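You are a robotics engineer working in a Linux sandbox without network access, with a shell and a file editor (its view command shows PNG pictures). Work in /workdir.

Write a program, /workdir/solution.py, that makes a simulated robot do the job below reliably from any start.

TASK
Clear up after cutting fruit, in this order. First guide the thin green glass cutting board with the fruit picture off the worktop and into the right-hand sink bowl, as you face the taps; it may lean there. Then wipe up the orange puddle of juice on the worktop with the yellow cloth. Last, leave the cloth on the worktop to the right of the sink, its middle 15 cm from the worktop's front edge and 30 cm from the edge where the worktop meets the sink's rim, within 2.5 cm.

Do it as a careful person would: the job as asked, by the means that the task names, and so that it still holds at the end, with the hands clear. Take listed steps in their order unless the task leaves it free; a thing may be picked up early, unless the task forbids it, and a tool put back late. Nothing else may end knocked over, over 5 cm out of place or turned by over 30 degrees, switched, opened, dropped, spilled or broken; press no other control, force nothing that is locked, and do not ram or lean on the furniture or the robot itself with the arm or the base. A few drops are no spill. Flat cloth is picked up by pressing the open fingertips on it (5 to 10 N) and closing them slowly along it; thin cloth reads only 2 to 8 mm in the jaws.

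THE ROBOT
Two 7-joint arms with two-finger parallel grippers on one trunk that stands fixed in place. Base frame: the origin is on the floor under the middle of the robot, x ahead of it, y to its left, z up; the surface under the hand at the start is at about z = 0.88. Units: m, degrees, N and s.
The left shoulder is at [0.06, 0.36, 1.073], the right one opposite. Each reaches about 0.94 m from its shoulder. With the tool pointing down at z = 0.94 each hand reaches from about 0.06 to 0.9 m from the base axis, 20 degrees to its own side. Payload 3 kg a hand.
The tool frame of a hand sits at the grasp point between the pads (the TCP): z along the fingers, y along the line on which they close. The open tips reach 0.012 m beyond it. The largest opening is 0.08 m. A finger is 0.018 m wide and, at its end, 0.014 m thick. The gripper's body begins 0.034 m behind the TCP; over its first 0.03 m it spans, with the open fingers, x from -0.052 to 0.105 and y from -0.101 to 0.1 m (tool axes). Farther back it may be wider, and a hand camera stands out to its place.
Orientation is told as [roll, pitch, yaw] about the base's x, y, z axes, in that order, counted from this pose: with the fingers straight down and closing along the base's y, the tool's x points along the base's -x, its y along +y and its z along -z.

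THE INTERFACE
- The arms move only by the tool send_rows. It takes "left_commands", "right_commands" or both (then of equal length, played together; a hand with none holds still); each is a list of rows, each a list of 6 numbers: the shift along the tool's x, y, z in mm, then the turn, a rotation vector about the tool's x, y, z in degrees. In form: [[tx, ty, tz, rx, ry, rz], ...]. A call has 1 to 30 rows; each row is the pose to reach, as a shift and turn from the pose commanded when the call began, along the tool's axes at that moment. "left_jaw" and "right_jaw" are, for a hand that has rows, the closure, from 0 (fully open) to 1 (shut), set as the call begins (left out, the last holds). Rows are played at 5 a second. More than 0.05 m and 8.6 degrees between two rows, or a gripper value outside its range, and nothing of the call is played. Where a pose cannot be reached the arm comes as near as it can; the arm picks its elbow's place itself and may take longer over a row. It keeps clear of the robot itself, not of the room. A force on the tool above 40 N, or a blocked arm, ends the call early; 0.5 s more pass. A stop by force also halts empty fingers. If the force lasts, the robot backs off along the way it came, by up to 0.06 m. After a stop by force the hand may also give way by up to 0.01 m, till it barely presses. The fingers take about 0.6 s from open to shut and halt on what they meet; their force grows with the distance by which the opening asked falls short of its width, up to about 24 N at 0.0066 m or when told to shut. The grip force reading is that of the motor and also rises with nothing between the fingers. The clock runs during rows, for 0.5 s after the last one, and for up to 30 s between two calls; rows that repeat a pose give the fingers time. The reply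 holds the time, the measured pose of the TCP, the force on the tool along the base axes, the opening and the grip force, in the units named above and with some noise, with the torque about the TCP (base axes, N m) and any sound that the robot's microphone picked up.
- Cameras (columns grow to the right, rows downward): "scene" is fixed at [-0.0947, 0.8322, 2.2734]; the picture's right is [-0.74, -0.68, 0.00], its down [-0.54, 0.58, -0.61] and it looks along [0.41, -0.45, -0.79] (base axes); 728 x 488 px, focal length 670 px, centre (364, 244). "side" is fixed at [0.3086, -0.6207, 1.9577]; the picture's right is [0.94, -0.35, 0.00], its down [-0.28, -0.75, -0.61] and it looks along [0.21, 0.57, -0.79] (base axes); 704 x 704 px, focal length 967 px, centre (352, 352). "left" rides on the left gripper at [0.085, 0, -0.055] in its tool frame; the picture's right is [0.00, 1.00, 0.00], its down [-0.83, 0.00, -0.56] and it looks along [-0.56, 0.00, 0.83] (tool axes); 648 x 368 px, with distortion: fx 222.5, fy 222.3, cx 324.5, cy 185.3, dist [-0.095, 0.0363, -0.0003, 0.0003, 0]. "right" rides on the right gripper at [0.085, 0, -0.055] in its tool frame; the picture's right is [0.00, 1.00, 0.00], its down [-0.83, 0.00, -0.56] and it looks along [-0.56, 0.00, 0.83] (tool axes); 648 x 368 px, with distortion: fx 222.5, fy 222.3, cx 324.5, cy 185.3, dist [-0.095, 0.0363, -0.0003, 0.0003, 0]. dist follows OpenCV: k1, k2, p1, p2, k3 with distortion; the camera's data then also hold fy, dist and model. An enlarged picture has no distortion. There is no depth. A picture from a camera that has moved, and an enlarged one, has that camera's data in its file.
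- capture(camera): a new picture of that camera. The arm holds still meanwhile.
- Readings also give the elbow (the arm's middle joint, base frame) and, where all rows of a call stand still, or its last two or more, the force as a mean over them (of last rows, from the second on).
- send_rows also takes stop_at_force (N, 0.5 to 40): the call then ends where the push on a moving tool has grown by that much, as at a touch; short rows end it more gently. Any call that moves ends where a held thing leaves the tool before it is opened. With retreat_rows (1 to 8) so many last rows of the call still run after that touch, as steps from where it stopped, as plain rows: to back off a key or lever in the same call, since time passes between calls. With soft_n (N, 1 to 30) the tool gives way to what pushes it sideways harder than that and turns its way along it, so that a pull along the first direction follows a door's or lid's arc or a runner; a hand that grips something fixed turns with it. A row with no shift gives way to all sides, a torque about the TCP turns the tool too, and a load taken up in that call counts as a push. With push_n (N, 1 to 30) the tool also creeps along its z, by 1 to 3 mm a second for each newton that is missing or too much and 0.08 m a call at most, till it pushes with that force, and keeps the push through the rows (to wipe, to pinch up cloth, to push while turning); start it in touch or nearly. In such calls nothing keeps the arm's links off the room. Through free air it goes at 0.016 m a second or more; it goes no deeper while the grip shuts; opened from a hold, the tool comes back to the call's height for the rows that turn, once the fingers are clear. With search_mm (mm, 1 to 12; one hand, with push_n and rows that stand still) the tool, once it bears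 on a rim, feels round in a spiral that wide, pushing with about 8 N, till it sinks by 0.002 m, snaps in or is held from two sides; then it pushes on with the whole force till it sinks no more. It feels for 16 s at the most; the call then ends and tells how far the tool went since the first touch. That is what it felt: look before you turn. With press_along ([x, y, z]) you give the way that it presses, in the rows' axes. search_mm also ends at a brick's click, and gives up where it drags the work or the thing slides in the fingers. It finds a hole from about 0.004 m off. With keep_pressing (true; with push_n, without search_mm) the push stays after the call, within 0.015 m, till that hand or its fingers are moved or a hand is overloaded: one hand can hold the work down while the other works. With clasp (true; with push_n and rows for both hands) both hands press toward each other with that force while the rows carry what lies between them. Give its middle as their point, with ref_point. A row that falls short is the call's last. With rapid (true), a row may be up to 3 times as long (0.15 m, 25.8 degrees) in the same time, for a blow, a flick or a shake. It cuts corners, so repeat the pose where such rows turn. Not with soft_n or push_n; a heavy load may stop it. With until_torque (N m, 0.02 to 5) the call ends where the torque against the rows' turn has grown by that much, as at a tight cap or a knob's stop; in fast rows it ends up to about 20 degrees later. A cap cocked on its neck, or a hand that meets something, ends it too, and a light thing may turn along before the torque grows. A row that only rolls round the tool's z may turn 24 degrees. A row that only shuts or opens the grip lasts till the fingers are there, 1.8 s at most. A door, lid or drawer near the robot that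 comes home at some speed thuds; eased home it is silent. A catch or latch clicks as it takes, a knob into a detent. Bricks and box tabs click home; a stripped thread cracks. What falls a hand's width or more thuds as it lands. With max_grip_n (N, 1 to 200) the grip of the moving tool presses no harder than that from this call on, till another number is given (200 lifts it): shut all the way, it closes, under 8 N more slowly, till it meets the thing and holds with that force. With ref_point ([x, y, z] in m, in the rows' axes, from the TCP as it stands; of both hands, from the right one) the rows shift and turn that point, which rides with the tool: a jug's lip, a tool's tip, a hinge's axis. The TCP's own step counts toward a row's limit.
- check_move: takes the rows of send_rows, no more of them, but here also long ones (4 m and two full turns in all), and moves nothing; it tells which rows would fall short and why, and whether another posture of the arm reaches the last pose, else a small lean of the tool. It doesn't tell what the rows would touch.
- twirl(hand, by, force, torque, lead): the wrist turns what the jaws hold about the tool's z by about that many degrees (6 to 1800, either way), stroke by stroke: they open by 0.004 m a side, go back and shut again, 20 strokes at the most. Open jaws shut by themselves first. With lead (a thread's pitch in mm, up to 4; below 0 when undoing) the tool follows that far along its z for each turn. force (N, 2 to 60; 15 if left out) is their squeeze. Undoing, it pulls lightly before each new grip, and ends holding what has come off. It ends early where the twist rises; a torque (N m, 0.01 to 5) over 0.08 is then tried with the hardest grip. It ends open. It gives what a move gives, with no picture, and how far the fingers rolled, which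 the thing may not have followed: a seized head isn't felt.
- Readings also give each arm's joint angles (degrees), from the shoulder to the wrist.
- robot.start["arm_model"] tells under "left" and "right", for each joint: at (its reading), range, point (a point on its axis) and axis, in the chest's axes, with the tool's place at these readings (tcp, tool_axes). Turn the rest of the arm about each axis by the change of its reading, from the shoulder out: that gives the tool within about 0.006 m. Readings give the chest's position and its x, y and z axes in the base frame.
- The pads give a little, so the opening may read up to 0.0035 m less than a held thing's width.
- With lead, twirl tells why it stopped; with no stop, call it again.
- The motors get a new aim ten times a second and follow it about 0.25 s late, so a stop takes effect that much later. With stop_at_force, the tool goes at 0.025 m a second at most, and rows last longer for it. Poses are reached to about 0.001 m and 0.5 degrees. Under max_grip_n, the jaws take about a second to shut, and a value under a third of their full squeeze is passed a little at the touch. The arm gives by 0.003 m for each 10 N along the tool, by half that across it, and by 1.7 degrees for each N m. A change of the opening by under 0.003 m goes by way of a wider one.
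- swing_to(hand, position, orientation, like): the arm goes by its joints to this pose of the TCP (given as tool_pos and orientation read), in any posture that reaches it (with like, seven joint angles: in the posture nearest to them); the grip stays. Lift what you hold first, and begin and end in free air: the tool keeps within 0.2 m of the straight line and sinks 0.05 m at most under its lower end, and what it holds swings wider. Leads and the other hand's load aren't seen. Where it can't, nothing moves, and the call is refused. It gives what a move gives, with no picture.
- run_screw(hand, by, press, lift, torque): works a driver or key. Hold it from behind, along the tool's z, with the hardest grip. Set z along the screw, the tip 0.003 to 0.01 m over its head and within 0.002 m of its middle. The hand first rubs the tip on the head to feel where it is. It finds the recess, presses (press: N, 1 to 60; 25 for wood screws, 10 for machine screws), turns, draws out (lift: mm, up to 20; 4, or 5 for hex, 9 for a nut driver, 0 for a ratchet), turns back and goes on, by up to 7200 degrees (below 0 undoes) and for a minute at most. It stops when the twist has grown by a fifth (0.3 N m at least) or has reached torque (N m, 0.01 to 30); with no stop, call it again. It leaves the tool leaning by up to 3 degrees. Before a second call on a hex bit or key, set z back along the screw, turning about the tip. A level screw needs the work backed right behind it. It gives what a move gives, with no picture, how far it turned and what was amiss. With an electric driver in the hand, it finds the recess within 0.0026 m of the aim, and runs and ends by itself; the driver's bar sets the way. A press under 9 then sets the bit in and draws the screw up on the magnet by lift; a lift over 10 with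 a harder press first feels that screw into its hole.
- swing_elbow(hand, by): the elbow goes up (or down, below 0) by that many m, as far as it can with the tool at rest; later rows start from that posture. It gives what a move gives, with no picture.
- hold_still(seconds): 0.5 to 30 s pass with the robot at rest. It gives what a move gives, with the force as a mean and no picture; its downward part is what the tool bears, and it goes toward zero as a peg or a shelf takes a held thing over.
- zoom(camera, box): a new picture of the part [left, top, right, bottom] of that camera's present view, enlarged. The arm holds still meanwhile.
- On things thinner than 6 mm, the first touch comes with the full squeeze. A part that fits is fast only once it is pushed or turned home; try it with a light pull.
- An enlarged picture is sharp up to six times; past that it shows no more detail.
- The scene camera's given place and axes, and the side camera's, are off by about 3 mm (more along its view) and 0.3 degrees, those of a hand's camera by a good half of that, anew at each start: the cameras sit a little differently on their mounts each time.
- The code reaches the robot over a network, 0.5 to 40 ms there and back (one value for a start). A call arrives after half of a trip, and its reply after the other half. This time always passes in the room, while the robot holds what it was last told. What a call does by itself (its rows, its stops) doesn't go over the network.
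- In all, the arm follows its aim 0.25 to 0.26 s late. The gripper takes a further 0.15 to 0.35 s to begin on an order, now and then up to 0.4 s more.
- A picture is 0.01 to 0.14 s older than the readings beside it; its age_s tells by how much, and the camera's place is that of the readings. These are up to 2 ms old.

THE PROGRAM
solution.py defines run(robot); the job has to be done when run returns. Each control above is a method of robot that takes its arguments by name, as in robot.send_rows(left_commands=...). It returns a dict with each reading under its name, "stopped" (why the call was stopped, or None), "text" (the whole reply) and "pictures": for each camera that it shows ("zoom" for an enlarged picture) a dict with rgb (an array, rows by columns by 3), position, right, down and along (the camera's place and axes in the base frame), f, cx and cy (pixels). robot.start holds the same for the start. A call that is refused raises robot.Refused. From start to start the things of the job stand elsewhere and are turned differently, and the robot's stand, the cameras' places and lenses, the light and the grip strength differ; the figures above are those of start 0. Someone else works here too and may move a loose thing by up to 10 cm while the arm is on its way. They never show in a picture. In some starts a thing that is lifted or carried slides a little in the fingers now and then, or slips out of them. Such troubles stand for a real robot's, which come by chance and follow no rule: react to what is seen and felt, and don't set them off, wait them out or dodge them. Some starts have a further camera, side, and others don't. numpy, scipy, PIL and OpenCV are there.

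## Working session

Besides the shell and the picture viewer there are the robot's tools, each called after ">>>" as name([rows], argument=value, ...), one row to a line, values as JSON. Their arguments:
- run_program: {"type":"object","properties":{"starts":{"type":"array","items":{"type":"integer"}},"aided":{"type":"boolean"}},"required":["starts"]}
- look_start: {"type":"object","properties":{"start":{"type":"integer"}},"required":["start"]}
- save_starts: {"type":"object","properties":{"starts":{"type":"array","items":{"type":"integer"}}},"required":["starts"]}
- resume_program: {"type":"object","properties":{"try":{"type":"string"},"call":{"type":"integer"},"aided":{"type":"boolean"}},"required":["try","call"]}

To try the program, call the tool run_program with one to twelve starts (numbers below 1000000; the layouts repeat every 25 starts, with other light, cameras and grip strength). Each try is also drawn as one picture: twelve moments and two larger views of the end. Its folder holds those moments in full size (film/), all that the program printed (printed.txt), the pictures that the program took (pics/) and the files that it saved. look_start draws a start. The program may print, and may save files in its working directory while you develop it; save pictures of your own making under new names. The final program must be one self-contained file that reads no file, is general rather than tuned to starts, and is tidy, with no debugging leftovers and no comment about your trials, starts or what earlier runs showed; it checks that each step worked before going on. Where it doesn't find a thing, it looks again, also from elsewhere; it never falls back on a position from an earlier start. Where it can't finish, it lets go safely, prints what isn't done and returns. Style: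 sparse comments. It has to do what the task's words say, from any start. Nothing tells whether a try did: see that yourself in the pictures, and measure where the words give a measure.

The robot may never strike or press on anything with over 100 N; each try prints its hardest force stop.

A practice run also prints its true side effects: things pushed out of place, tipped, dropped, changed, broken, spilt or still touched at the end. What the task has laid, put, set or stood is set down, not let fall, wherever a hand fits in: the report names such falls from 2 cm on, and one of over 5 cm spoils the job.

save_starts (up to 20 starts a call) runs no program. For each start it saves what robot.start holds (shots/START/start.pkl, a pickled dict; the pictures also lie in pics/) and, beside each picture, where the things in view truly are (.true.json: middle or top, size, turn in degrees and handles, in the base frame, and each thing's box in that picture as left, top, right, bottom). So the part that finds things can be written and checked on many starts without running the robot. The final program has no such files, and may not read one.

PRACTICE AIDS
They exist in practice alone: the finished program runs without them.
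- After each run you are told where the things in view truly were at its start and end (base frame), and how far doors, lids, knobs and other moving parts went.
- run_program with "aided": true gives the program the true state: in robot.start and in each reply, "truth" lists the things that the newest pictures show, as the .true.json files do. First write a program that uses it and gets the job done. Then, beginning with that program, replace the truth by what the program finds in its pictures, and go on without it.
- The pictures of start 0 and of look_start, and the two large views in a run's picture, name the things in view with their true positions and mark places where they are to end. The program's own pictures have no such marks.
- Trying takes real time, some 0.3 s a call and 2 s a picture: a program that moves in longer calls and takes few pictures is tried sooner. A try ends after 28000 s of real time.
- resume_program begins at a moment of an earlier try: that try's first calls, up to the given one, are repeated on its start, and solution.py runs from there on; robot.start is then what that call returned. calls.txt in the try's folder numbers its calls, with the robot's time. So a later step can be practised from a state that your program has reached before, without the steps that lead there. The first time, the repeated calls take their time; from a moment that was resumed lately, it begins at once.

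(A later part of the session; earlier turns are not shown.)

>>> run_program(starts=[300,301,302,303,304,305,306,307,308,309,325,326])

```text
start 300: the program ran to its end; ended at 199 s after 121 calls; force stops 0; side effects: none; picture: runs/038_start300/film.png
truly, at the start (base frame, m): glass cutting board middle [0.615, -0.141, 0.882], turned -90.0 degrees; right sink bowl top [0.782, 0.396, 0.727], turned -90.0 degrees; dish cloth middle [0.563, 0.371, 0.882]; sink side worktop top [0.65, -0.12, 0.88], turned -90.0 degrees; teacup middle [0.825, -0.25, 0.939], turned -20.0 degrees; teacup middle [0.825, -0.355, 0.939], turned 25.0 degrees; tea bag middle [0.658, -0.435, 0.891]; saucer middle [0.658, -0.435, 0.89], turned -90.0 degrees; dish rack middle [0.908, -0.38, 0.946], turned -90.0 degrees; steel wool pad middle [0.987, -0.103, 0.893]; drip tray middle [0.908, -0.38, 0.886], turned -90.0 degrees; teaspoon middle [0.655, -0.545, 0.887], turned -18.0 degrees
truly, at the end (base frame, m): glass cutting board middle [0.774, 0.388, 0.807], turned -3.0 degrees; right sink bowl top [0.782, 0.396, 0.727], turned -90.0 degrees; dish cloth middle [0.629, -0.128, 0.881]; sink side worktop top [0.65, -0.12, 0.88], turned -90.0 degrees; teacup middle [0.825, -0.25, 0.939], turned -20.0 degrees; tap spout middle [0.918, 0.523, 1.149], turned to 0.0 degrees (shut 0.0, open -100.0); teacup middle [0.825, -0.355, 0.939], turned 25.0 degrees; tap lever middle [0.926, 0.489, 0.995], turned to -0.0 degrees (shut 0.0, open 25.0); tea bag middle [0.658, -0.435, 0.891]; saucer middle [0.658, -0.435, 0.89], turned -90.0 degrees; tap heat dial middle [0.944, 0.523, 0.976], turned to 0.0 degrees (shut -40.0, open 40.0); dish rack middle [0.908, -0.38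, 0.946], turned -90.0 degrees; steel wool pad middle [0.987, -0.103, 0.893]
truly, parts that move: filter tap handle turns from 0 (shut) to 90 (open) degrees: 0 at the start, 0 to 0 on the way, 0 at the end; tap spout turns from 0 (shut) to -100 (open) degrees: 0 at the start, 0 to 0 on the way, 0 at the end; tap lever turns from 0 (shut) to 25 (open) degrees: -0 at the start, -0 to -0 on the way, -0 at the end; tap heat dial turns from -40 (shut) to 40 (open) degrees: 0 at the start, 0 to 0 on the way, 0 at the end; pan cupboard door turns from 0 (shut) to 95 (open) degrees: 0 at the start, 0 to 0 on the way, 0 at the end; right burner knob turns from 0 (shut) to 180 (open) degrees: 0 at the start, 0 to 0 on the way, 0 at the end; sink cupboard door turns from 0 (shut) to 100 (open) degrees: 0 at the start, 0 to 0 on the way, 0 at the end; oven temperature dial turns from 0 (shut) to 260 (open) degrees: -0 at the start, -0 to -0 on the way, -0 at the end
Done: the board is in the bowl, the juice is wiped up and the cloth lies at its place.

start 301: the program ran to its end; ended at 190 s after 121 calls; force stops 0; side effects: none; picture: runs/038_start301/film.png
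truly, at the start (base frame, m): glass cutting board middle [0.565, -0.141, 0.882], turned -90.0 degrees; right sink bowl top [0.732, 0.397, 0.727], turned -90.0 degrees; dish cloth middle [0.513, 0.371, 0.882]; sink side worktop top [0.6, -0.12, 0.88], turned -90.0 degrees; tap lever middle [0.876, 0.489, 0.995], turned to -0.0 degrees (shut 0.0, open 25.0); tap spout middle [0.868, 0.523, 1.149], turned to 0.0 degrees (shut 0.0, open -100.0); tap heat dial middle [0.893, 0.523, 0.976], turned to 0.0 degrees (shut -40.0, open 40.0); filter tap handle middle [0.917, 0.141, 0.925], turned to 0.0 degrees (shut 0.0, open 90.0); green bottle lid middle [0.745, 0.747, 0.996], turned -90.0 degrees; teacup middle [0.775, -0.25, 0.939], turned -20.0 degrees; wire basket middle [0.982, 0.352, 1.345], turned -90.0 degrees; sponge middle [0.962, 0.244, 1.262]; large sponge middle [0.962, 0.448, 1.267]
truly, at the end (base frame, m): glass cutting board middle [0.726, 0.385, 0.808], turned -2.0 degrees; right sink bowl top [0.732, 0.397, 0.727], turned -90.0 degrees; dish cloth middle [0.574, -0.126, 0.881]; sink side worktop top [0.6, -0.12, 0.88], turned -90.0 degrees; teacup middle [0.775, -0.25, 0.939], turned -20.0 degrees; tap spout middle [0.868, 0.523, 1.149], turned to 0.0 degrees (shut 0.0, open -100.0); teacup middle [0.775, -0.355, 0.939], turned 25.0 degrees; tap lever middle [0.876, 0.489, 0.995], turned to -0.0 degrees (shut 0.0, open 25.0); tea bag middle [0.608, -0.435, 0.891]; saucer middle [0.608, -0.435, 0.89], turned -90.0 degrees; tap heat dial middle [0.893, 0.523, 0.976], turned to 0.0 degrees (shut -40.0, open 40.0); dish rack middle [0.858, -0.38, 0.946], turned -90.0 degrees; steel wool pad middle [0.937, -0.103, 0.893]; green bottle lid middle [0.745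, 0.747, 0.996], turned -90.0 degrees
truly, parts that move: tap lever turns from 0 (shut) to 25 (open) degrees: -0 at the start, -0 to -0 on the way, -0 at the end; tap spout turns from 0 (shut) to -100 (open) degrees: 0 at the start, 0 to 0 on the way, 0 at the end; tap heat dial turns from -40 (shut) to 40 (open) degrees: 0 at the start, 0 to 0 on the way, 0 at the end; filter tap handle turns from 0 (shut) to 90 (open) degrees: 0 at the start, 0 to 0 on the way, 0 at the end; right burner knob turns from 0 (shut) to 180 (open) degrees: 0 at the start, 0 to 0 on the way, 0 at the end; pan cupboard door turns from 0 (shut) to 95 (open) degrees: 0 at the start, 0 to 0 on the way, 0 at the end; back burner knob turns from 0 (shut) to 180 (open) degrees: 0 at the start, 0 to 0 on the way, 0 at the end; oven temperature dial turns from 0 (shut) to 260 (open) degrees: -0 at the start, -0 to -0 on the way, -0 at the end
Done: the board is in the bowl, the juice is wiped up and the cloth lies at its place.

start 302: the program ran to its end; ended at 196 s after 125 calls; force stops 0; side effects: none; picture: runs/038_start302/film.png
truly, at the start (base frame, m): glass cutting board middle [0.565, -0.191, 0.882], turned -90.0 degrees; right sink bowl top [0.732, 0.346, 0.727], turned -90.0 degrees; dish cloth middle [0.513, 0.321, 0.882]; sink side worktop top [0.6, -0.17, 0.88], turned -90.0 degrees; teacup middle [0.775, -0.3, 0.939], turned -20.0 degrees; teacup middle [0.775, -0.405, 0.939], turned 25.0 degrees
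truly, at the end (base frame, m): glass cutting board middle [0.725, 0.338, 0.807], turned -3.0 degrees; right sink bowl top [0.732, 0.346, 0.727], turned -90.0 degrees; dish cloth middle [0.58, -0.176, 0.882]; sink side worktop top [0.6, -0.17, 0.88], turned -90.0 degrees; teacup middle [0.775, -0.3, 0.939], turned -20.0 degrees; teacup middle [0.775, -0.405, 0.939], turned 25.0 degrees; tap spout middle [0.868, 0.473, 1.149], turned to 0.0 degrees (shut 0.0, open -100.0); tap lever middle [0.876, 0.439, 0.995], turned to -0.0 degrees (shut 0.0, open 25.0); tea bag middle [0.608, -0.485, 0.891]; saucer middle [0.608, -0.485, 0.89], turned -90.0 degrees; tap heat dial middle [0.894, 0.473, 0.976], turned to 0.0 degrees (shut -40.0, open 40.0); right burner knob middle [0.333, 0.648, 0.9], turned to 0.0 degrees (shut 0.0, open 180.0); dish rack middle [0.858, -0.43, 0.946], turned -90.0 degrees; steel wool pad middle [0.937, -0.153, 0.893]
truly, parts that move: filter tap handle turns from 0 (shut) to 90 (open) degrees: 0 at the start, 0 to 0 on the way, 0 at the end; tap spout turns from 0 (shut) to -100 (open) degrees: 0 at the start, 0 to 0 on the way, 0 at the end; tap lever turns from 0 (shut) to 25 (open) degrees: -0 at the start, -0 to -0 on the way, -0 at the end; right burner knob turns from 0 (shut) to 180 (open) degrees: 0 at the start, 0 to 0 on the way, 0 at the end; tap heat dial turns from -40 (shut) to 40 (open) degrees: 0 at the start, 0 to 0 on the way, 0 at the end; pan cupboard door turns from 0 (shut) to 95 (open) degrees: 0 at the start, 0 to 0 on the way, 0 at the end; back burner knob turns from 0 (shut) to 180 (open) degrees: 0 at the start, 0 to 0 on the way, 0 at the end; oven temperature dial turns from 0 (shut) to 260 (open) degrees: -0 at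 the start, -0 to -0 on the way, -0 at the end
Done: the board is in the bowl, the juice is wiped up and the cloth lies at its place.

start 303: the program ran to its end; ended at 194 s after 123 calls; force stops 0; side effects: none; picture: runs/038_start303/film.png
truly, at the start (base frame, m): glass cutting board middle [0.565, -0.141, 0.882], turned -90.0 degrees; right sink bowl top [0.732, 0.397, 0.727], turned -90.0 degrees; dish cloth middle [0.513, 0.371, 0.882]; sink side worktop top [0.6, -0.12, 0.88], turned -90.0 degrees; tap spout middle [0.868, 0.523, 1.149], turned to 0.0 degrees (shut 0.0, open -100.0); tap lever middle [0.876, 0.489, 0.995], turned to -0.0 degrees (shut 0.0, open 25.0); right burner knob middle [0.333, 0.698, 0.9], turned to 0.0 degrees (shut 0.0, open 180.0); tap heat dial middle [0.893, 0.523, 0.976], turned to 0.0 degrees (shut -40.0, open 40.0); teacup middle [0.775, -0.25, 0.939], turned -20.0 degrees
truly, at the end (base frame, m): glass cutting board middle [0.726, 0.388, 0.807], turned -3.0 degrees; right sink bowl top [0.732, 0.397, 0.727], turned -90.0 degrees; dish cloth middle [0.575, -0.125, 0.881]; sink side worktop top [0.6, -0.12, 0.88], turned -90.0 degrees; teacup middle [0.775, -0.25, 0.939], turned -20.0 degrees; tap spout middle [0.868, 0.523, 1.149], turned to 0.0 degrees (shut 0.0, open -100.0); teacup middle [0.775, -0.355, 0.939], turned 25.0 degrees; tap lever middle [0.876, 0.489, 0.995], turned to -0.0 degrees (shut 0.0, open 25.0); tea bag middle [0.608, -0.435, 0.891]; saucer middle [0.608, -0.435, 0.89], turned -90.0 degrees; tap heat dial middle [0.893, 0.523, 0.976], turned to 0.0 degrees (shut -40.0, open 40.0); dish rack middle [0.858, -0.38, 0.946], turned -90.0 degrees; right burner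 knob middle [0.333, 0.698, 0.9], turned to 0.0 degrees (shut 0.0, open 180.0); steel wool pad middle [0.937, -0.103, 0.893]
truly, parts that move: tap spout turns from 0 (shut) to -100 (open) degrees: 0 at the start, 0 to 0 on the way, 0 at the end; tap lever turns from 0 (shut) to 25 (open) degrees: -0 at the start, -0 to -0 on the way, -0 at the end; right burner knob turns from 0 (shut) to 180 (open) degrees: 0 at the start, 0 to 0 on the way, 0 at the end; tap heat dial turns from -40 (shut) to 40 (open) degrees: 0 at the start, 0 to 0 on the way, 0 at the end; filter tap handle turns from 0 (shut) to 90 (open) degrees: 0 at the start, 0 to 0 on the way, 0 at the end; pan cupboard door turns from 0 (shut) to 95 (open) degrees: 0 at the start, 0 to 0 on the way, 0 at the end; back burner knob turns from 0 (shut) to 180 (open) degrees: 0 at the start, 0 to 0 on the way, 0 at the end; oven temperature dial turns from 0 (shut) to 260 (open) degrees: -0 at the start, -0 to -0 on the way, -0 at the end
Done: the board is in the bowl, the juice is wiped up and the cloth lies at its place.

start 304: the program ran to its end; ended at 200 s after 125 calls; force stops 0; side effects: none; picture: runs/038_start304/film.png
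truly, at the start (base frame, m): glass cutting board middle [0.565, -0.191, 0.882], turned -90.0 degrees; right sink bowl top [0.732, 0.346, 0.727], turned -90.0 degrees; dish cloth middle [0.513, 0.321, 0.882]; sink side worktop top [0.6, -0.17, 0.88], turned -90.0 degrees; teacup middle [0.775, -0.3, 0.939], turned -20.0 degrees; teacup middle [0.775, -0.405, 0.939], turned 25.0 degrees; tea bag middle [0.608, -0.485, 0.891]; saucer middle [0.608, -0.485, 0.89], turned -90.0 degrees
truly, at the end (base frame, m): glass cutting board middle [0.725, 0.337, 0.807], turned -3.0 degrees; right sink bowl top [0.732, 0.346, 0.727], turned -90.0 degrees; dish cloth middle [0.577, -0.174, 0.882]; sink side worktop top [0.6, -0.17, 0.88], turned -90.0 degrees; teacup middle [0.775, -0.3, 0.939], turned -20.0 degrees; tap spout middle [0.868, 0.473, 1.149], turned to 0.0 degrees (shut 0.0, open -100.0); teacup middle [0.775, -0.405, 0.939], turned 25.0 degrees; tap lever middle [0.876, 0.439, 0.995], turned to -0.0 degrees (shut 0.0, open 25.0); tea bag middle [0.608, -0.485, 0.891]; saucer middle [0.608, -0.485, 0.89], turned -90.0 degrees; tap heat dial middle [0.894, 0.473, 0.976], turned to 0.0 degrees (shut -40.0, open 40.0); right burner knob middle [0.333, 0.648, 0.9], turned to 0.0 degrees (shut 0.0, open 180.0); dish rack middle [0.858, -0.43, 0.946], turned -90.0 degrees; steel wool pad middle [0.937, -0.153, 0.893]
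truly, parts that move: filter tap handle turns from 0 (shut) to 90 (open) degrees: 0 at the start, 0 to 0 on the way, 0 at the end; tap spout turns from 0 (shut) to -100 (open) degrees: 0 at the start, 0 to 0 on the way, 0 at the end; tap lever turns from 0 (shut) to 25 (open) degrees: -0 at the start, -0 to -0 on the way, -0 at the end; tap heat dial turns from -40 (shut) to 40 (open) degrees: 0 at the start, 0 to 0 on the way, 0 at the end; right burner knob turns from 0 (shut) to 180 (open) degrees: 0 at the start, 0 to 0 on the way, 0 at the end; oven temperature dial turns from 0 (shut) to 260 (open) degrees: -0 at the start, -0 to -0 on the way, -0 at the end; sink cupboard door turns from 0 (shut) to 100 (open) degrees: 0 at the start, 0 to 0 on the way, 0 at the end; pan cupboard door turns from 0 (shut) to 95 (open) degrees: 0 at the start, 0 to 0 on the way, 0 at the end
Done: the board is in the bowl, the juice is wiped up and the cloth lies at its place.

start 305: the program ran to its end; ended at 197 s after 123 calls; force stops 0; side effects: none; picture: runs/038_start305/film.png
truly, at the start (base frame, m): glass cutting board middle [0.565, -0.191, 0.882], turned -90.0 degrees; right sink bowl top [0.732, 0.346, 0.727], turned -90.0 degrees; dish cloth middle [0.513, 0.321, 0.882]; sink side worktop top [0.6, -0.17, 0.88], turned -90.0 degrees; tap spout middle [0.868, 0.473, 1.149], turned to 0.0 degrees (shut 0.0, open -100.0); teacup middle [0.775, -0.3, 0.939], turned -20.0 degrees; tap lever middle [0.876, 0.439, 0.995], turned to -0.0 degrees (shut 0.0, open 25.0); teacup middle [0.775, -0.405, 0.939], turned 25.0 degrees; green bottle lid middle [0.745, 0.697, 0.996], turned -90.0 degrees; tap heat dial middle [0.894, 0.473, 0.976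], turned to 0.0 degrees (shut -40.0, open 40.0); tea bag middle [0.608, -0.485, 0.891]; large sponge middle [0.962, 0.398, 1.267]; saucer middle [0.608, -0.485, 0.89], turned -90.0 degrees; right burner knob middle [0.333, 0.648, 0.9], turned to 0.0 degrees (shut 0.0, open 180.0); wire basket middle [0.982, 0.302, 1.345], turned -90.0 degrees; steel wool pad middle [0.937, -0.153, 0.893]
truly, at the end (base frame, m): glass cutting board middle [0.729, 0.336, 0.81], turned -3.0 degrees; right sink bowl top [0.732, 0.346, 0.727], turned -90.0 degrees; dish cloth middle [0.579, -0.174, 0.881]; sink side worktop top [0.6, -0.17, 0.88], turned -90.0 degrees; teacup middle [0.775, -0.3, 0.939], turned -20.0 degrees; tap spout middle [0.868, 0.473, 1.149], turned to 0.0 degrees (shut 0.0, open -100.0); teacup middle [0.775, -0.405, 0.939], turned 25.0 degrees; tap lever middle [0.876, 0.439, 0.995], turned to -0.0 degrees (shut 0.0, open 25.0); tea bag middle [0.608, -0.485, 0.891]; saucer middle [0.608, -0.485, 0.89], turned -90.0 degrees; tap heat dial middle [0.894, 0.473, 0.976], turned to 0.0 degrees (shut -40.0, open 40.0); dish rack middle [0.858, -0.43, 0.946], turned -90.0 degrees; right burner knob middle [0.333, 0.648, 0.9], turned to 0.0 degrees (shut 0.0, open 180.0); steel wool pad middle [0.937, -0.153, 0.893]
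truly, parts that move: tap spout turns from 0 (shut) to -100 (open) degrees: 0 at the start, 0 to 0 on the way, 0 at the end; tap lever turns from 0 (shut) to 25 (open) degrees: -0 at the start, -0 to -0 on the way, -0 at the end; tap heat dial turns from -40 (shut) to 40 (open) degrees: 0 at the start, 0 to 0 on the way, 0 at the end; right burner knob turns from 0 (shut) to 180 (open) degrees: 0 at the start, 0 to 0 on the way, 0 at the end; back burner knob turns from 0 (shut) to 180 (open) degrees: 0 at the start, 0 to 0 on the way, 0 at the end; filter tap handle turns from 0 (shut) to 90 (open) degrees: 0 at the start, 0 to 0 on the way, 0 at the end; pan cupboard door turns from 0 (shut) to 95 (open) degrees: 0 at the start, 0 to 0 on the way, 0 at the end; oven temperature dial turns from 0 (shut) to 260 (open) degrees: -0 at the start, -0 to -0 on the way, -0 at the end
Done: the board is in the bowl, the juice is wiped up and the cloth lies at its place.

start 306: the program ran to its end; ended at 203 s after 129 calls; force stops 0; side effects: none; picture: runs/038_start306/film.png
truly, at the start (base frame, m): glass cutting board middle [0.565, -0.191, 0.882], turned -90.0 degrees; right sink bowl top [0.732, 0.346, 0.727], turned -90.0 degrees; dish cloth middle [0.513, 0.321, 0.882]; sink side worktop top [0.6, -0.17, 0.88], turned -90.0 degrees; teacup middle [0.775, -0.3, 0.939], turned -20.0 degrees; teacup middle [0.775, -0.405, 0.939], turned 25.0 degrees; right burner knob middle [0.333, 0.648, 0.9], turned to 0.0 degrees (shut 0.0, open 180.0); tap lever middle [0.876, 0.439, 0.995], turned to -0.0 degrees (shut 0.0, open 25.0); tap spout middle [0.868, 0.473, 1.149], turned to 0.0 degrees (shut 0.0, open -100.0)
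truly, at the end (base frame, m): glass cutting board middle [0.728, 0.337, 0.809], turned -3.0 degrees; right sink bowl top [0.732, 0.346, 0.727], turned -90.0 degrees; dish cloth middle [0.577, -0.184, 0.881]; sink side worktop top [0.6, -0.17, 0.88], turned -90.0 degrees; teacup middle [0.775, -0.3, 0.939], turned -20.0 degrees; teacup middle [0.775, -0.405, 0.939], turned 25.0 degrees; tap spout middle [0.868, 0.473, 1.149], turned to 0.0 degrees (shut 0.0, open -100.0); tap lever middle [0.876, 0.439, 0.995], turned to -0.0 degrees (shut 0.0, open 25.0); tea bag middle [0.608, -0.485, 0.891]; saucer middle [0.608, -0.485, 0.89], turned -90.0 degrees; tap heat dial middle [0.894, 0.473, 0.976], turned to 0.0 degrees (shut -40.0, open 40.0); dish rack middle [0.858, -0.43, 0.946], turned -90.0 degrees; right burner knob middle [0.333, 0.648, 0.9], turned to 0.0 degrees (shut 0.0, open 180.0); steel wool pad middle [0.937, -0.153, 0.893]
truly, parts that move: right burner knob turns from 0 (shut) to 180 (open) degrees: 0 at the start, 0 to 0 on the way, 0 at the end; tap lever turns from 0 (shut) to 25 (open) degrees: -0 at the start, -0 to -0 on the way, -0 at the end; tap spout turns from 0 (shut) to -100 (open) degrees: 0 at the start, 0 to 0 on the way, 0 at the end; filter tap handle turns from 0 (shut) to 90 (open) degrees: 0 at the start, 0 to 0 on the way, 0 at the end; tap heat dial turns from -40 (shut) to 40 (open) degrees: 0 at the start, 0 to 0 on the way, 0 at the end; back burner knob turns from 0 (shut) to 180 (open) degrees: 0 at the start, 0 to 0 on the way, 0 at the end; oven temperature dial turns from 0 (shut) to 260 (open) degrees: -0 at the start, -0 to -0 on the way, -0 at the end; sink cupboard door turns from 0 (shut) to 100 (open) degrees: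 0 at the start, 0 to 0 on the way, 0 at the end
Done: the board is in the bowl, the juice is wiped up and the cloth lies at its place.

start 307: the program ran to its end; ended at 199 s after 123 calls; force stops 0; side effects: none; picture: runs/038_start307/film.png
truly, at the start (base frame, m): glass cutting board middle [0.565, -0.191, 0.882], turned -90.0 degrees; right sink bowl top [0.732, 0.346, 0.727], turned -90.0 degrees; dish cloth middle [0.513, 0.321, 0.882]; sink side worktop top [0.6, -0.17, 0.88], turned -90.0 degrees; teacup middle [0.775, -0.3, 0.939], turned -20.0 degrees; teacup middle [0.775, -0.405, 0.939], turned 25.0 degrees; dish rack middle [0.858, -0.43, 0.946], turned -90.0 degrees; tea bag middle [0.608, -0.485, 0.891]; saucer middle [0.608, -0.485, 0.89], turned -90.0 degrees; steel wool pad middle [0.937, -0.153, 0.893]; drip tray middle [0.858, -0.43, 0.886], turned -90.0 degrees; tap spout middle [0.868, 0.473, 1.149], turned to 0.0 degrees (shut 0.0, open -100.0)
truly, at the end (base frame, m): glass cutting board middle [0.729, 0.336, 0.809], turned -3.0 degrees; right sink bowl top [0.732, 0.346, 0.727], turned -90.0 degrees; dish cloth middle [0.58, -0.175, 0.882]; sink side worktop top [0.6, -0.17, 0.88], turned -90.0 degrees; teacup middle [0.775, -0.3, 0.939], turned -20.0 degrees; tap spout middle [0.868, 0.473, 1.149], turned to 0.0 degrees (shut 0.0, open -100.0); teacup middle [0.775, -0.405, 0.939], turned 25.0 degrees; tap lever middle [0.876, 0.439, 0.995], turned to -0.0 degrees (shut 0.0, open 25.0); tea bag middle [0.608, -0.485, 0.891]; saucer middle [0.608, -0.485, 0.89], turned -90.0 degrees; tap heat dial middle [0.894, 0.473, 0.976], turned to 0.0 degrees (shut -40.0, open 40.0); dish rack middle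 [0.858, -0.43, 0.946], turned -90.0 degrees; right burner knob middle [0.333, 0.648, 0.9], turned to 0.0 degrees (shut 0.0, open 180.0); steel wool pad middle [0.937, -0.153, 0.893]; green bottle lid middle [0.745, 0.697, 0.996], turned -90.0 degrees
truly, parts that move: tap spout turns from 0 (shut) to -100 (open) degrees: 0 at the start, 0 to 0 on the way, 0 at the end; filter tap handle turns from 0 (shut) to 90 (open) degrees: 0 at the start, 0 to 0 on the way, 0 at the end; tap lever turns from 0 (shut) to 25 (open) degrees: -0 at the start, -0 to -0 on the way, -0 at the end; right burner knob turns from 0 (shut) to 180 (open) degrees: 0 at the start, 0 to 0 on the way, 0 at the end; pan cupboard door turns from 0 (shut) to 95 (open) degrees: 0 at the start, 0 to 0 on the way, 0 at the end; tap heat dial turns from -40 (shut) to 40 (open) degrees: 0 at the start, 0 to 0 on the way, 0 at the end; back burner knob turns from 0 (shut) to 180 (open) degrees: 0 at the start, 0 to 0 on the way, 0 at the end; oven temperature dial turns from 0 (shut) to 260 (open) degrees: -0 at the start, -0 to -0 on the way, -0 at the end
Done: the board is in the bowl, the juice is wiped up and the cloth lies at its place.

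start 308: the program ran to its end; ended at 197 s after 124 calls; force stops 0; side effects: none; picture: runs/038_start308/film.png
truly, at the start (base frame, m): glass cutting board middle [0.565, -0.191, 0.882], turned -90.0 degrees; right sink bowl top [0.732, 0.346, 0.727], turned -90.0 degrees; dish cloth middle [0.513, 0.321, 0.882]; sink side worktop top [0.6, -0.17, 0.88], turned -90.0 degrees; teacup middle [0.775, -0.3, 0.939], turned -20.0 degrees; tap lever middle [0.876, 0.439, 0.995], turned to -0.0 degrees (shut 0.0, open 25.0); teacup middle [0.775, -0.405, 0.939], turned 25.0 degrees; tap spout middle [0.868, 0.473, 1.149], turned to 0.0 degrees (shut 0.0, open -100.0); tea bag middle [0.608, -0.485, 0.891]; saucer middle [0.608, -0.485, 0.89], turned -90.0 degrees; tap heat dial middle [0.894, 0.473, 0.976], turned to 0.0 degrees (shut -40.0, open 40.0); filter tap handle middle [0.917, 0.091, 0.925], turned to 0.0 degrees (shut 0.0, open 90.0); steel wool pad middle [0.937, -0.153, 0.893]
truly, at the end (base frame, m): glass cutting board middle [0.727, 0.339, 0.808], turned -2.0 degrees; right sink bowl top [0.732, 0.346, 0.727], turned -90.0 degrees; dish cloth middle [0.576, -0.174, 0.881]; sink side worktop top [0.6, -0.17, 0.88], turned -90.0 degrees; teacup middle [0.775, -0.3, 0.939], turned -20.0 degrees; tap spout middle [0.868, 0.473, 1.149], turned to 0.0 degrees (shut 0.0, open -100.0); teacup middle [0.775, -0.405, 0.939], turned 25.0 degrees; tap lever middle [0.876, 0.439, 0.995], turned to -0.0 degrees (shut 0.0, open 25.0); tea bag middle [0.608, -0.485, 0.891]; saucer middle [0.608, -0.485, 0.89], turned -90.0 degrees; tap heat dial middle [0.894, 0.473, 0.976], turned to 0.0 degrees (shut -40.0, open 40.0); dish rack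 middle [0.858, -0.43, 0.946], turned -90.0 degrees; steel wool pad middle [0.937, -0.153, 0.893]
truly, parts that move: tap lever turns from 0 (shut) to 25 (open) degrees: -0 at the start, -0 to -0 on the way, -0 at the end; tap spout turns from 0 (shut) to -100 (open) degrees: 0 at the start, 0 to 0 on the way, 0 at the end; tap heat dial turns from -40 (shut) to 40 (open) degrees: 0 at the start, 0 to 0 on the way, 0 at the end; filter tap handle turns from 0 (shut) to 90 (open) degrees: 0 at the start, 0 to 0 on the way, 0 at the end; right burner knob turns from 0 (shut) to 180 (open) degrees: 0 at the start, 0 to 0 on the way, 0 at the end; pan cupboard door turns from 0 (shut) to 95 (open) degrees: 0 at the start, 0 to 0 on the way, 0 at the end; back burner knob turns from 0 (shut) to 180 (open) degrees: 0 at the start, 0 to 0 on the way, 0 at the end; sink cupboard door turns from 0 (shut) to 100 (open) degrees: 0 at the start, 0 to 0 on the way, 0 at the end
Done: the board is in the bowl, the juice is wiped up and the cloth lies at its place.

start 309: the program ran to its end; ended at 194 s after 120 calls; force stops 0; side effects: none; picture: runs/038_start309/film.png
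truly, at the start (base frame, m): glass cutting board middle [0.565, -0.191, 0.882], turned -90.0 degrees; right sink bowl top [0.732, 0.347, 0.727], turned -90.0 degrees; dish cloth middle [0.513, 0.321, 0.882]; sink side worktop top [0.6, -0.17, 0.88], turned -90.0 degrees; teacup middle [0.775, -0.3, 0.939], turned -20.0 degrees; teacup middle [0.775, -0.405, 0.939], turned 25.0 degrees; steel wool pad middle [0.937, -0.153, 0.893]; tap spout middle [0.868, 0.473, 1.149], turned to 0.0 degrees (shut 0.0, open -100.0); dish rack middle [0.858, -0.43, 0.946], turned -90.0 degrees; tap lever middle [0.876, 0.439, 0.995], turned to -0.0 degrees (shut 0.0, open 25.0); filter tap handle middle [0.917, 0.091, 0.925], turned to 0.0 degrees (shut 0.0, open 90.0); tea bag middle [0.608, -0.485, 0.891]; saucer middle [0.608, -0.485, 0.89], turned -90.0 degrees; drip tray middle [0.858, -0.43, 0.886], turned -90.0 degrees; sponge middle [0.962, 0.194, 1.262]; wire basket middle [0.982, 0.302, 1.345], turned -90.0 degrees
truly, at the end (base frame, m): glass cutting board middle [0.724, 0.338, 0.807], turned -3.0 degrees; right sink bowl top [0.732, 0.347, 0.727], turned -90.0 degrees; dish cloth middle [0.576, -0.176, 0.881]; sink side worktop top [0.6, -0.17, 0.88], turned -90.0 degrees; teacup middle [0.775, -0.3, 0.939], turned -20.0 degrees; teacup middle [0.775, -0.405, 0.939], turned 25.0 degrees; tap spout middle [0.868, 0.473, 1.149], turned to 0.0 degrees (shut 0.0, open -100.0); tap lever middle [0.876, 0.439, 0.995], turned to -0.0 degrees (shut 0.0, open 25.0); tea bag middle [0.608, -0.485, 0.891]; saucer middle [0.608, -0.485, 0.89], turned -90.0 degrees; tap heat dial middle [0.893, 0.473, 0.976], turned to 0.0 degrees (shut -40.0, open 40.0); dish rack middle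 [0.858, -0.43, 0.946], turned -90.0 degrees; steel wool pad middle [0.937, -0.153, 0.893]
truly, parts that move: tap spout turns from 0 (shut) to -100 (open) degrees: 0 at the start, 0 to 0 on the way, 0 at the end; tap lever turns from 0 (shut) to 25 (open) degrees: -0 at the start, -0 to -0 on the way, -0 at the end; filter tap handle turns from 0 (shut) to 90 (open) degrees: 0 at the start, 0 to 0 on the way, 0 at the end; pan cupboard door turns from 0 (shut) to 95 (open) degrees: 0 at the start, 0 to 0 on the way, 0 at the end; tap heat dial turns from -40 (shut) to 40 (open) degrees: 0 at the start, 0 to 0 on the way, 0 at the end; right burner knob turns from 0 (shut) to 180 (open) degrees: 0 at the start, 0 to 0 on the way, 0 at the end; sink cupboard door turns from 0 (shut) to 100 (open) degrees: 0 at the start, 0 to 0 on the way, 0 at the end; oven temperature dial turns from 0 (shut) to 260 (open) degrees: -0 at the start, -0 to -0 on the way, -0 at the end
Done: the board is in the bowl, the juice is wiped up and the cloth lies at its place.

start 325: the program ran to its end; ended at 208 s after 133 calls; force stops 0; side effects: none; picture: runs/038_start325/film.png
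truly, at the start (base frame, m): glass cutting board middle [0.615, -0.141, 0.882], turned -90.0 degrees; right sink bowl top [0.782, 0.396, 0.727], turned -90.0 degrees; dish cloth middle [0.563, 0.371, 0.882]; sink side worktop top [0.65, -0.12, 0.88], turned -90.0 degrees; teacup middle [0.825, -0.25, 0.939], turned -20.0 degrees; teacup middle [0.825, -0.355, 0.939], turned 25.0 degrees; right burner knob middle [0.383, 0.698, 0.9], turned to 0.0 degrees (shut 0.0, open 180.0); steel wool pad middle [0.987, -0.103, 0.893]; tea bag middle [0.658, -0.435, 0.891]; saucer middle [0.658, -0.435, 0.89], turned -90.0 degrees; tap spout middle [0.918, 0.523, 1.149], turned to 0.0 degrees (shut 0.0, open -100.0)
truly, at the end (base frame, m): glass cutting board middle [0.775, 0.388, 0.807], turned -3.0 degrees; right sink bowl top [0.782, 0.396, 0.727], turned -90.0 degrees; dish cloth middle [0.626, -0.123, 0.882]; sink side worktop top [0.65, -0.12, 0.88], turned -90.0 degrees; teacup middle [0.825, -0.25, 0.939], turned -20.0 degrees; tap spout middle [0.918, 0.523, 1.149], turned to 0.0 degrees (shut 0.0, open -100.0); teacup middle [0.825, -0.355, 0.939], turned 25.0 degrees; tap lever middle [0.926, 0.489, 0.995], turned to -0.0 degrees (shut 0.0, open 25.0); tea bag middle [0.658, -0.435, 0.891]; saucer middle [0.658, -0.435, 0.89], turned -90.0 degrees; tap heat dial middle [0.944, 0.523, 0.976], turned to 0.0 degrees (shut -40.0, open 40.0); dish rack middle [0.908, -0.38, 0.946], turned -90.0 degrees; steel wool pad middle [0.987, -0.103, 0.893]
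truly, parts that move: right burner knob turns from 0 (shut) to 180 (open) degrees: 0 at the start, 0 to 0 on the way, 0 at the end; tap spout turns from 0 (shut) to -100 (open) degrees: 0 at the start, 0 to 0 on the way, 0 at the end; back burner knob turns from 0 (shut) to 180 (open) degrees: 0 at the start, 0 to 0 on the way, 0 at the end; tap lever turns from 0 (shut) to 25 (open) degrees: -0 at the start, -0 to -0 on the way, -0 at the end; filter tap handle turns from 0 (shut) to 90 (open) degrees: 0 at the start, 0 to 0 on the way, 0 at the end; tap heat dial turns from -40 (shut) to 40 (open) degrees: 0 at the start, 0 to 0 on the way, 0 at the end; pan cupboard door turns from 0 (shut) to 95 (open) degrees: 0 at the start, 0 to 0 on the way, 0 at the end; sink cupboard door turns from 0 (shut) to 100 (open) degrees: 0 at the start, 0 to 0 on the way, 0 at the end
Done: the board is in the bowl, the juice is wiped up and the cloth lies at its place.

start 326: the program ran to its end; ended at 208 s after 131 calls; force stops 0; side effects: none; picture: runs/038_start326/film.png
truly, at the start (base frame, m): glass cutting board middle [0.565, -0.141, 0.882], turned -90.0 degrees; right sink bowl top [0.732, 0.397, 0.727], turned -90.0 degrees; dish cloth middle [0.513, 0.371, 0.882]; sink side worktop top [0.6, -0.12, 0.88], turned -90.0 degrees; teacup middle [0.775, -0.25, 0.939], turned -20.0 degrees; teacup middle [0.775, -0.355, 0.939], turned 25.0 degrees; tea bag middle [0.608, -0.435, 0.891]; saucer middle [0.608, -0.435, 0.89], turned -90.0 degrees; right burner knob middle [0.333, 0.698, 0.9], turned to 0.0 degrees (shut 0.0, open 180.0)
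truly, at the end (base frame, m): glass cutting board middle [0.729, 0.387, 0.809], turned -2.0 degrees; right sink bowl top [0.732, 0.397, 0.727], turned -90.0 degrees; dish cloth middle [0.577, -0.126, 0.881]; sink side worktop top [0.6, -0.12, 0.88], turned -90.0 degrees; teacup middle [0.775, -0.25, 0.939], turned -20.0 degrees; tap spout middle [0.868, 0.523, 1.149], turned to 0.0 degrees (shut 0.0, open -100.0); teacup middle [0.775, -0.355, 0.939], turned 25.0 degrees; tap lever middle [0.876, 0.489, 0.995], turned to -0.0 degrees (shut 0.0, open 25.0); tea bag middle [0.608, -0.435, 0.891]; saucer middle [0.608, -0.435, 0.89], turned -90.0 degrees; tap heat dial middle [0.893, 0.523, 0.976], turned to 0.0 degrees (shut -40.0, open 40.0); dish rack middle [0.858, -0.38, 0.946], turned -90.0 degrees; steel wool pad middle [0.937, -0.103, 0.893]
truly, parts that move: right burner knob turns from 0 (shut) to 180 (open) degrees: 0 at the start, 0 to 0 on the way, 0 at the end; filter tap handle turns from 0 (shut) to 90 (open) degrees: 0 at the start, 0 to 0 on the way, 0 at the end; tap spout turns from 0 (shut) to -100 (open) degrees: 0 at the start, 0 to 0 on the way, 0 at the end; tap lever turns from 0 (shut) to 25 (open) degrees: -0 at the start, -0 to -0 on the way, -0 at the end; tap heat dial turns from -40 (shut) to 40 (open) degrees: 0 at the start, 0 to 0 on the way, 0 at the end; pan cupboard door turns from 0 (shut) to 95 (open) degrees: 0 at the start, 0 to 0 on the way, 0 at the end; oven temperature dial turns from 0 (shut) to 260 (open) degrees: -0 at the start, -0 to -0 on the way, -0 at the end; sink cupboard door turns from 0 (shut) to 100 (open) degrees: 0 at the start, 0 to 0 on the way, 0 at the end
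Done: the board is in the bowl, the juice is wiped up and the cloth lies at its place.
```

View /workdir/runs/038_start300/film.png

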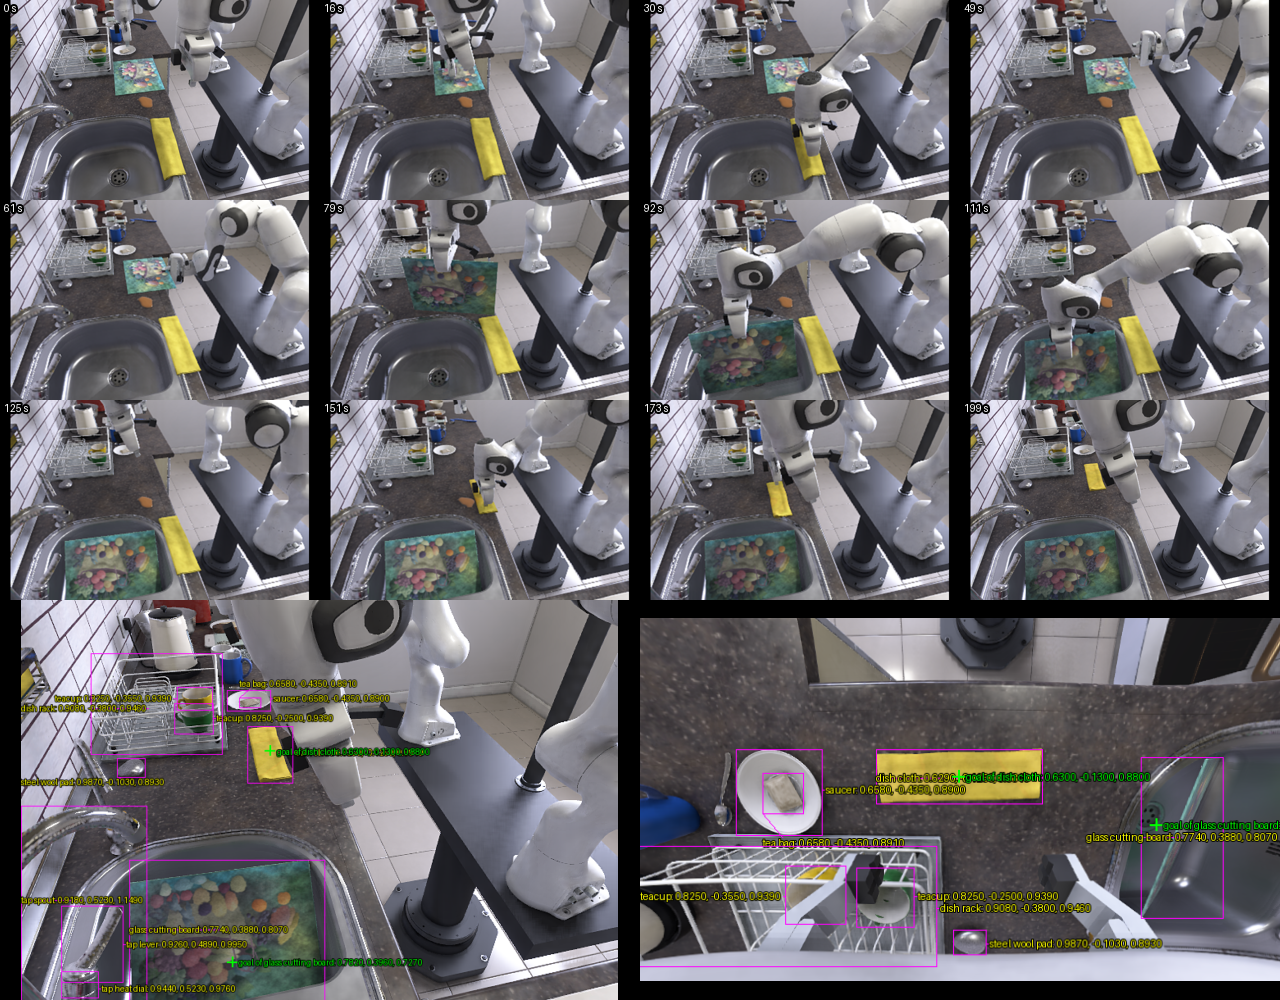

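```bash
cd /workdir; cmp solution.py runs/038_start300/solution.py && echo same; ls runs/038_start300/pics runs/038_start300/film; tail -25 runs/038_start300/calls.txt | cut -c1-160
```

```text
same
runs/038_start300/film:
00_0s.png
01_16s.png
02_30s.png
03_49s.png
04_61s.png
05_79s.png
06_92s.png
07_111s.png
08_125s.png
09_151s.png
10_173s.png
11_199s.png

runs/038_start300/pics:
000_left.json
000_left.png
000_right.json
000_right.png
000_scene.json
000_scene.png
000_side.json
000_side.png
002_left.json
002_left.png
006_left.json
006_left.png
007_left.json
007_left.png
010_right.json
010_right.png
018_left.json
018_left.png
023_right.json
023_right.png
025_left.json
025_left.png
031_left.json
031_left.png
036_left.json
036_left.png
044_right.json
044_right.png
051_right.json
051_right.png
096_left.json
096_left.png
099_left.json
099_left.png
101_left.json
101_left.png
107_left.json
107_left.png
113_left.json
113_left.png
119_left.json
119_left.png
127_left.json
127_left.png
134_right.json
134_right.png
139_right.json
139_right.png
143_left.json
143_left.png
146_right.json
146_right.png
148_right.json
148_right.png
97 155.2 s send_rows
98 158.0 s send_rows
99 160.8 s send_rows
100 161.9 s send_rows
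101 163.0 s send_rows
102 165.0 s send_rows
103 165.0 s capture
104 168.6 s send_rows
105 172.6 s send_rows
106 173.5 s send_rows
107 175.8 s send_rows
108 177.0 s send_rows
109 177.0 s capture
110 181.9 s send_rows
111 183.0 s send_rows
112 185.1 s send_rows
113 185.2 s capture
114 188.2 s send_rows
115 191.5 s send_rows
116 191.5 s capture
117 195.0 s send_rows
118 198.1 s send_rows
119 198.2 s capture
120 199.1 s send_rows
121 199.1 s capture
```

```bash
cd /workdir && python3 - <<'E'
import cv2,glob,numpy as np
rs=sorted(glob.glob('runs/038_start*'))
def sheet(ims,cols,name):
    rows=[np.hstack(ims[k:k+cols]) for k in range(0,len(ims),cols)]
    cv2.imwrite(name,np.vstack(rows))
a=[];b=[]
for r in rs:
    f=sorted(glob.glob(r+'/film/*.png'))[-1]
    i=cv2.resize(cv2.imread(f),(480,322),interpolation=cv2.INTER_AREA); cv2.putText(i,r[-3:],(4,20),0,.7,(0,0,255),2); a.append(i)
    f=[p for p in sorted(glob.glob(r+'/pics/*_left.png'))][-1]
    i=cv2.resize(cv2.imread(f),(540,307),interpolation=cv2.INTER_AREA); cv2.putText(i,r[-3:]+' '+f.split('/')[-1][:3],(4,20),0,.7,(0,0,255),2); b.append(i)
sheet(a,3,'pics/end_scene.png'); sheet(b,3,'pics/end_left.png')
E
grep -l "Trying again" runs/038_start*/printed.txt; for r in runs/038_start*; do echo $r $(grep -c . $r/printed.txt) $(grep -ci "stop\|thud" $r/calls.txt); done
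```

```text
runs/038_start300 1 0
runs/038_start301 1 0
runs/038_start302 1 0
runs/038_start303 1 0
runs/038_start304 1 0
runs/038_start305 1 0
runs/038_start306 1 0
runs/038_start307 1 0
runs/038_start308 1 0
runs/038_start309 1 0
runs/038_start325 1 0
runs/038_start326 1 0
```

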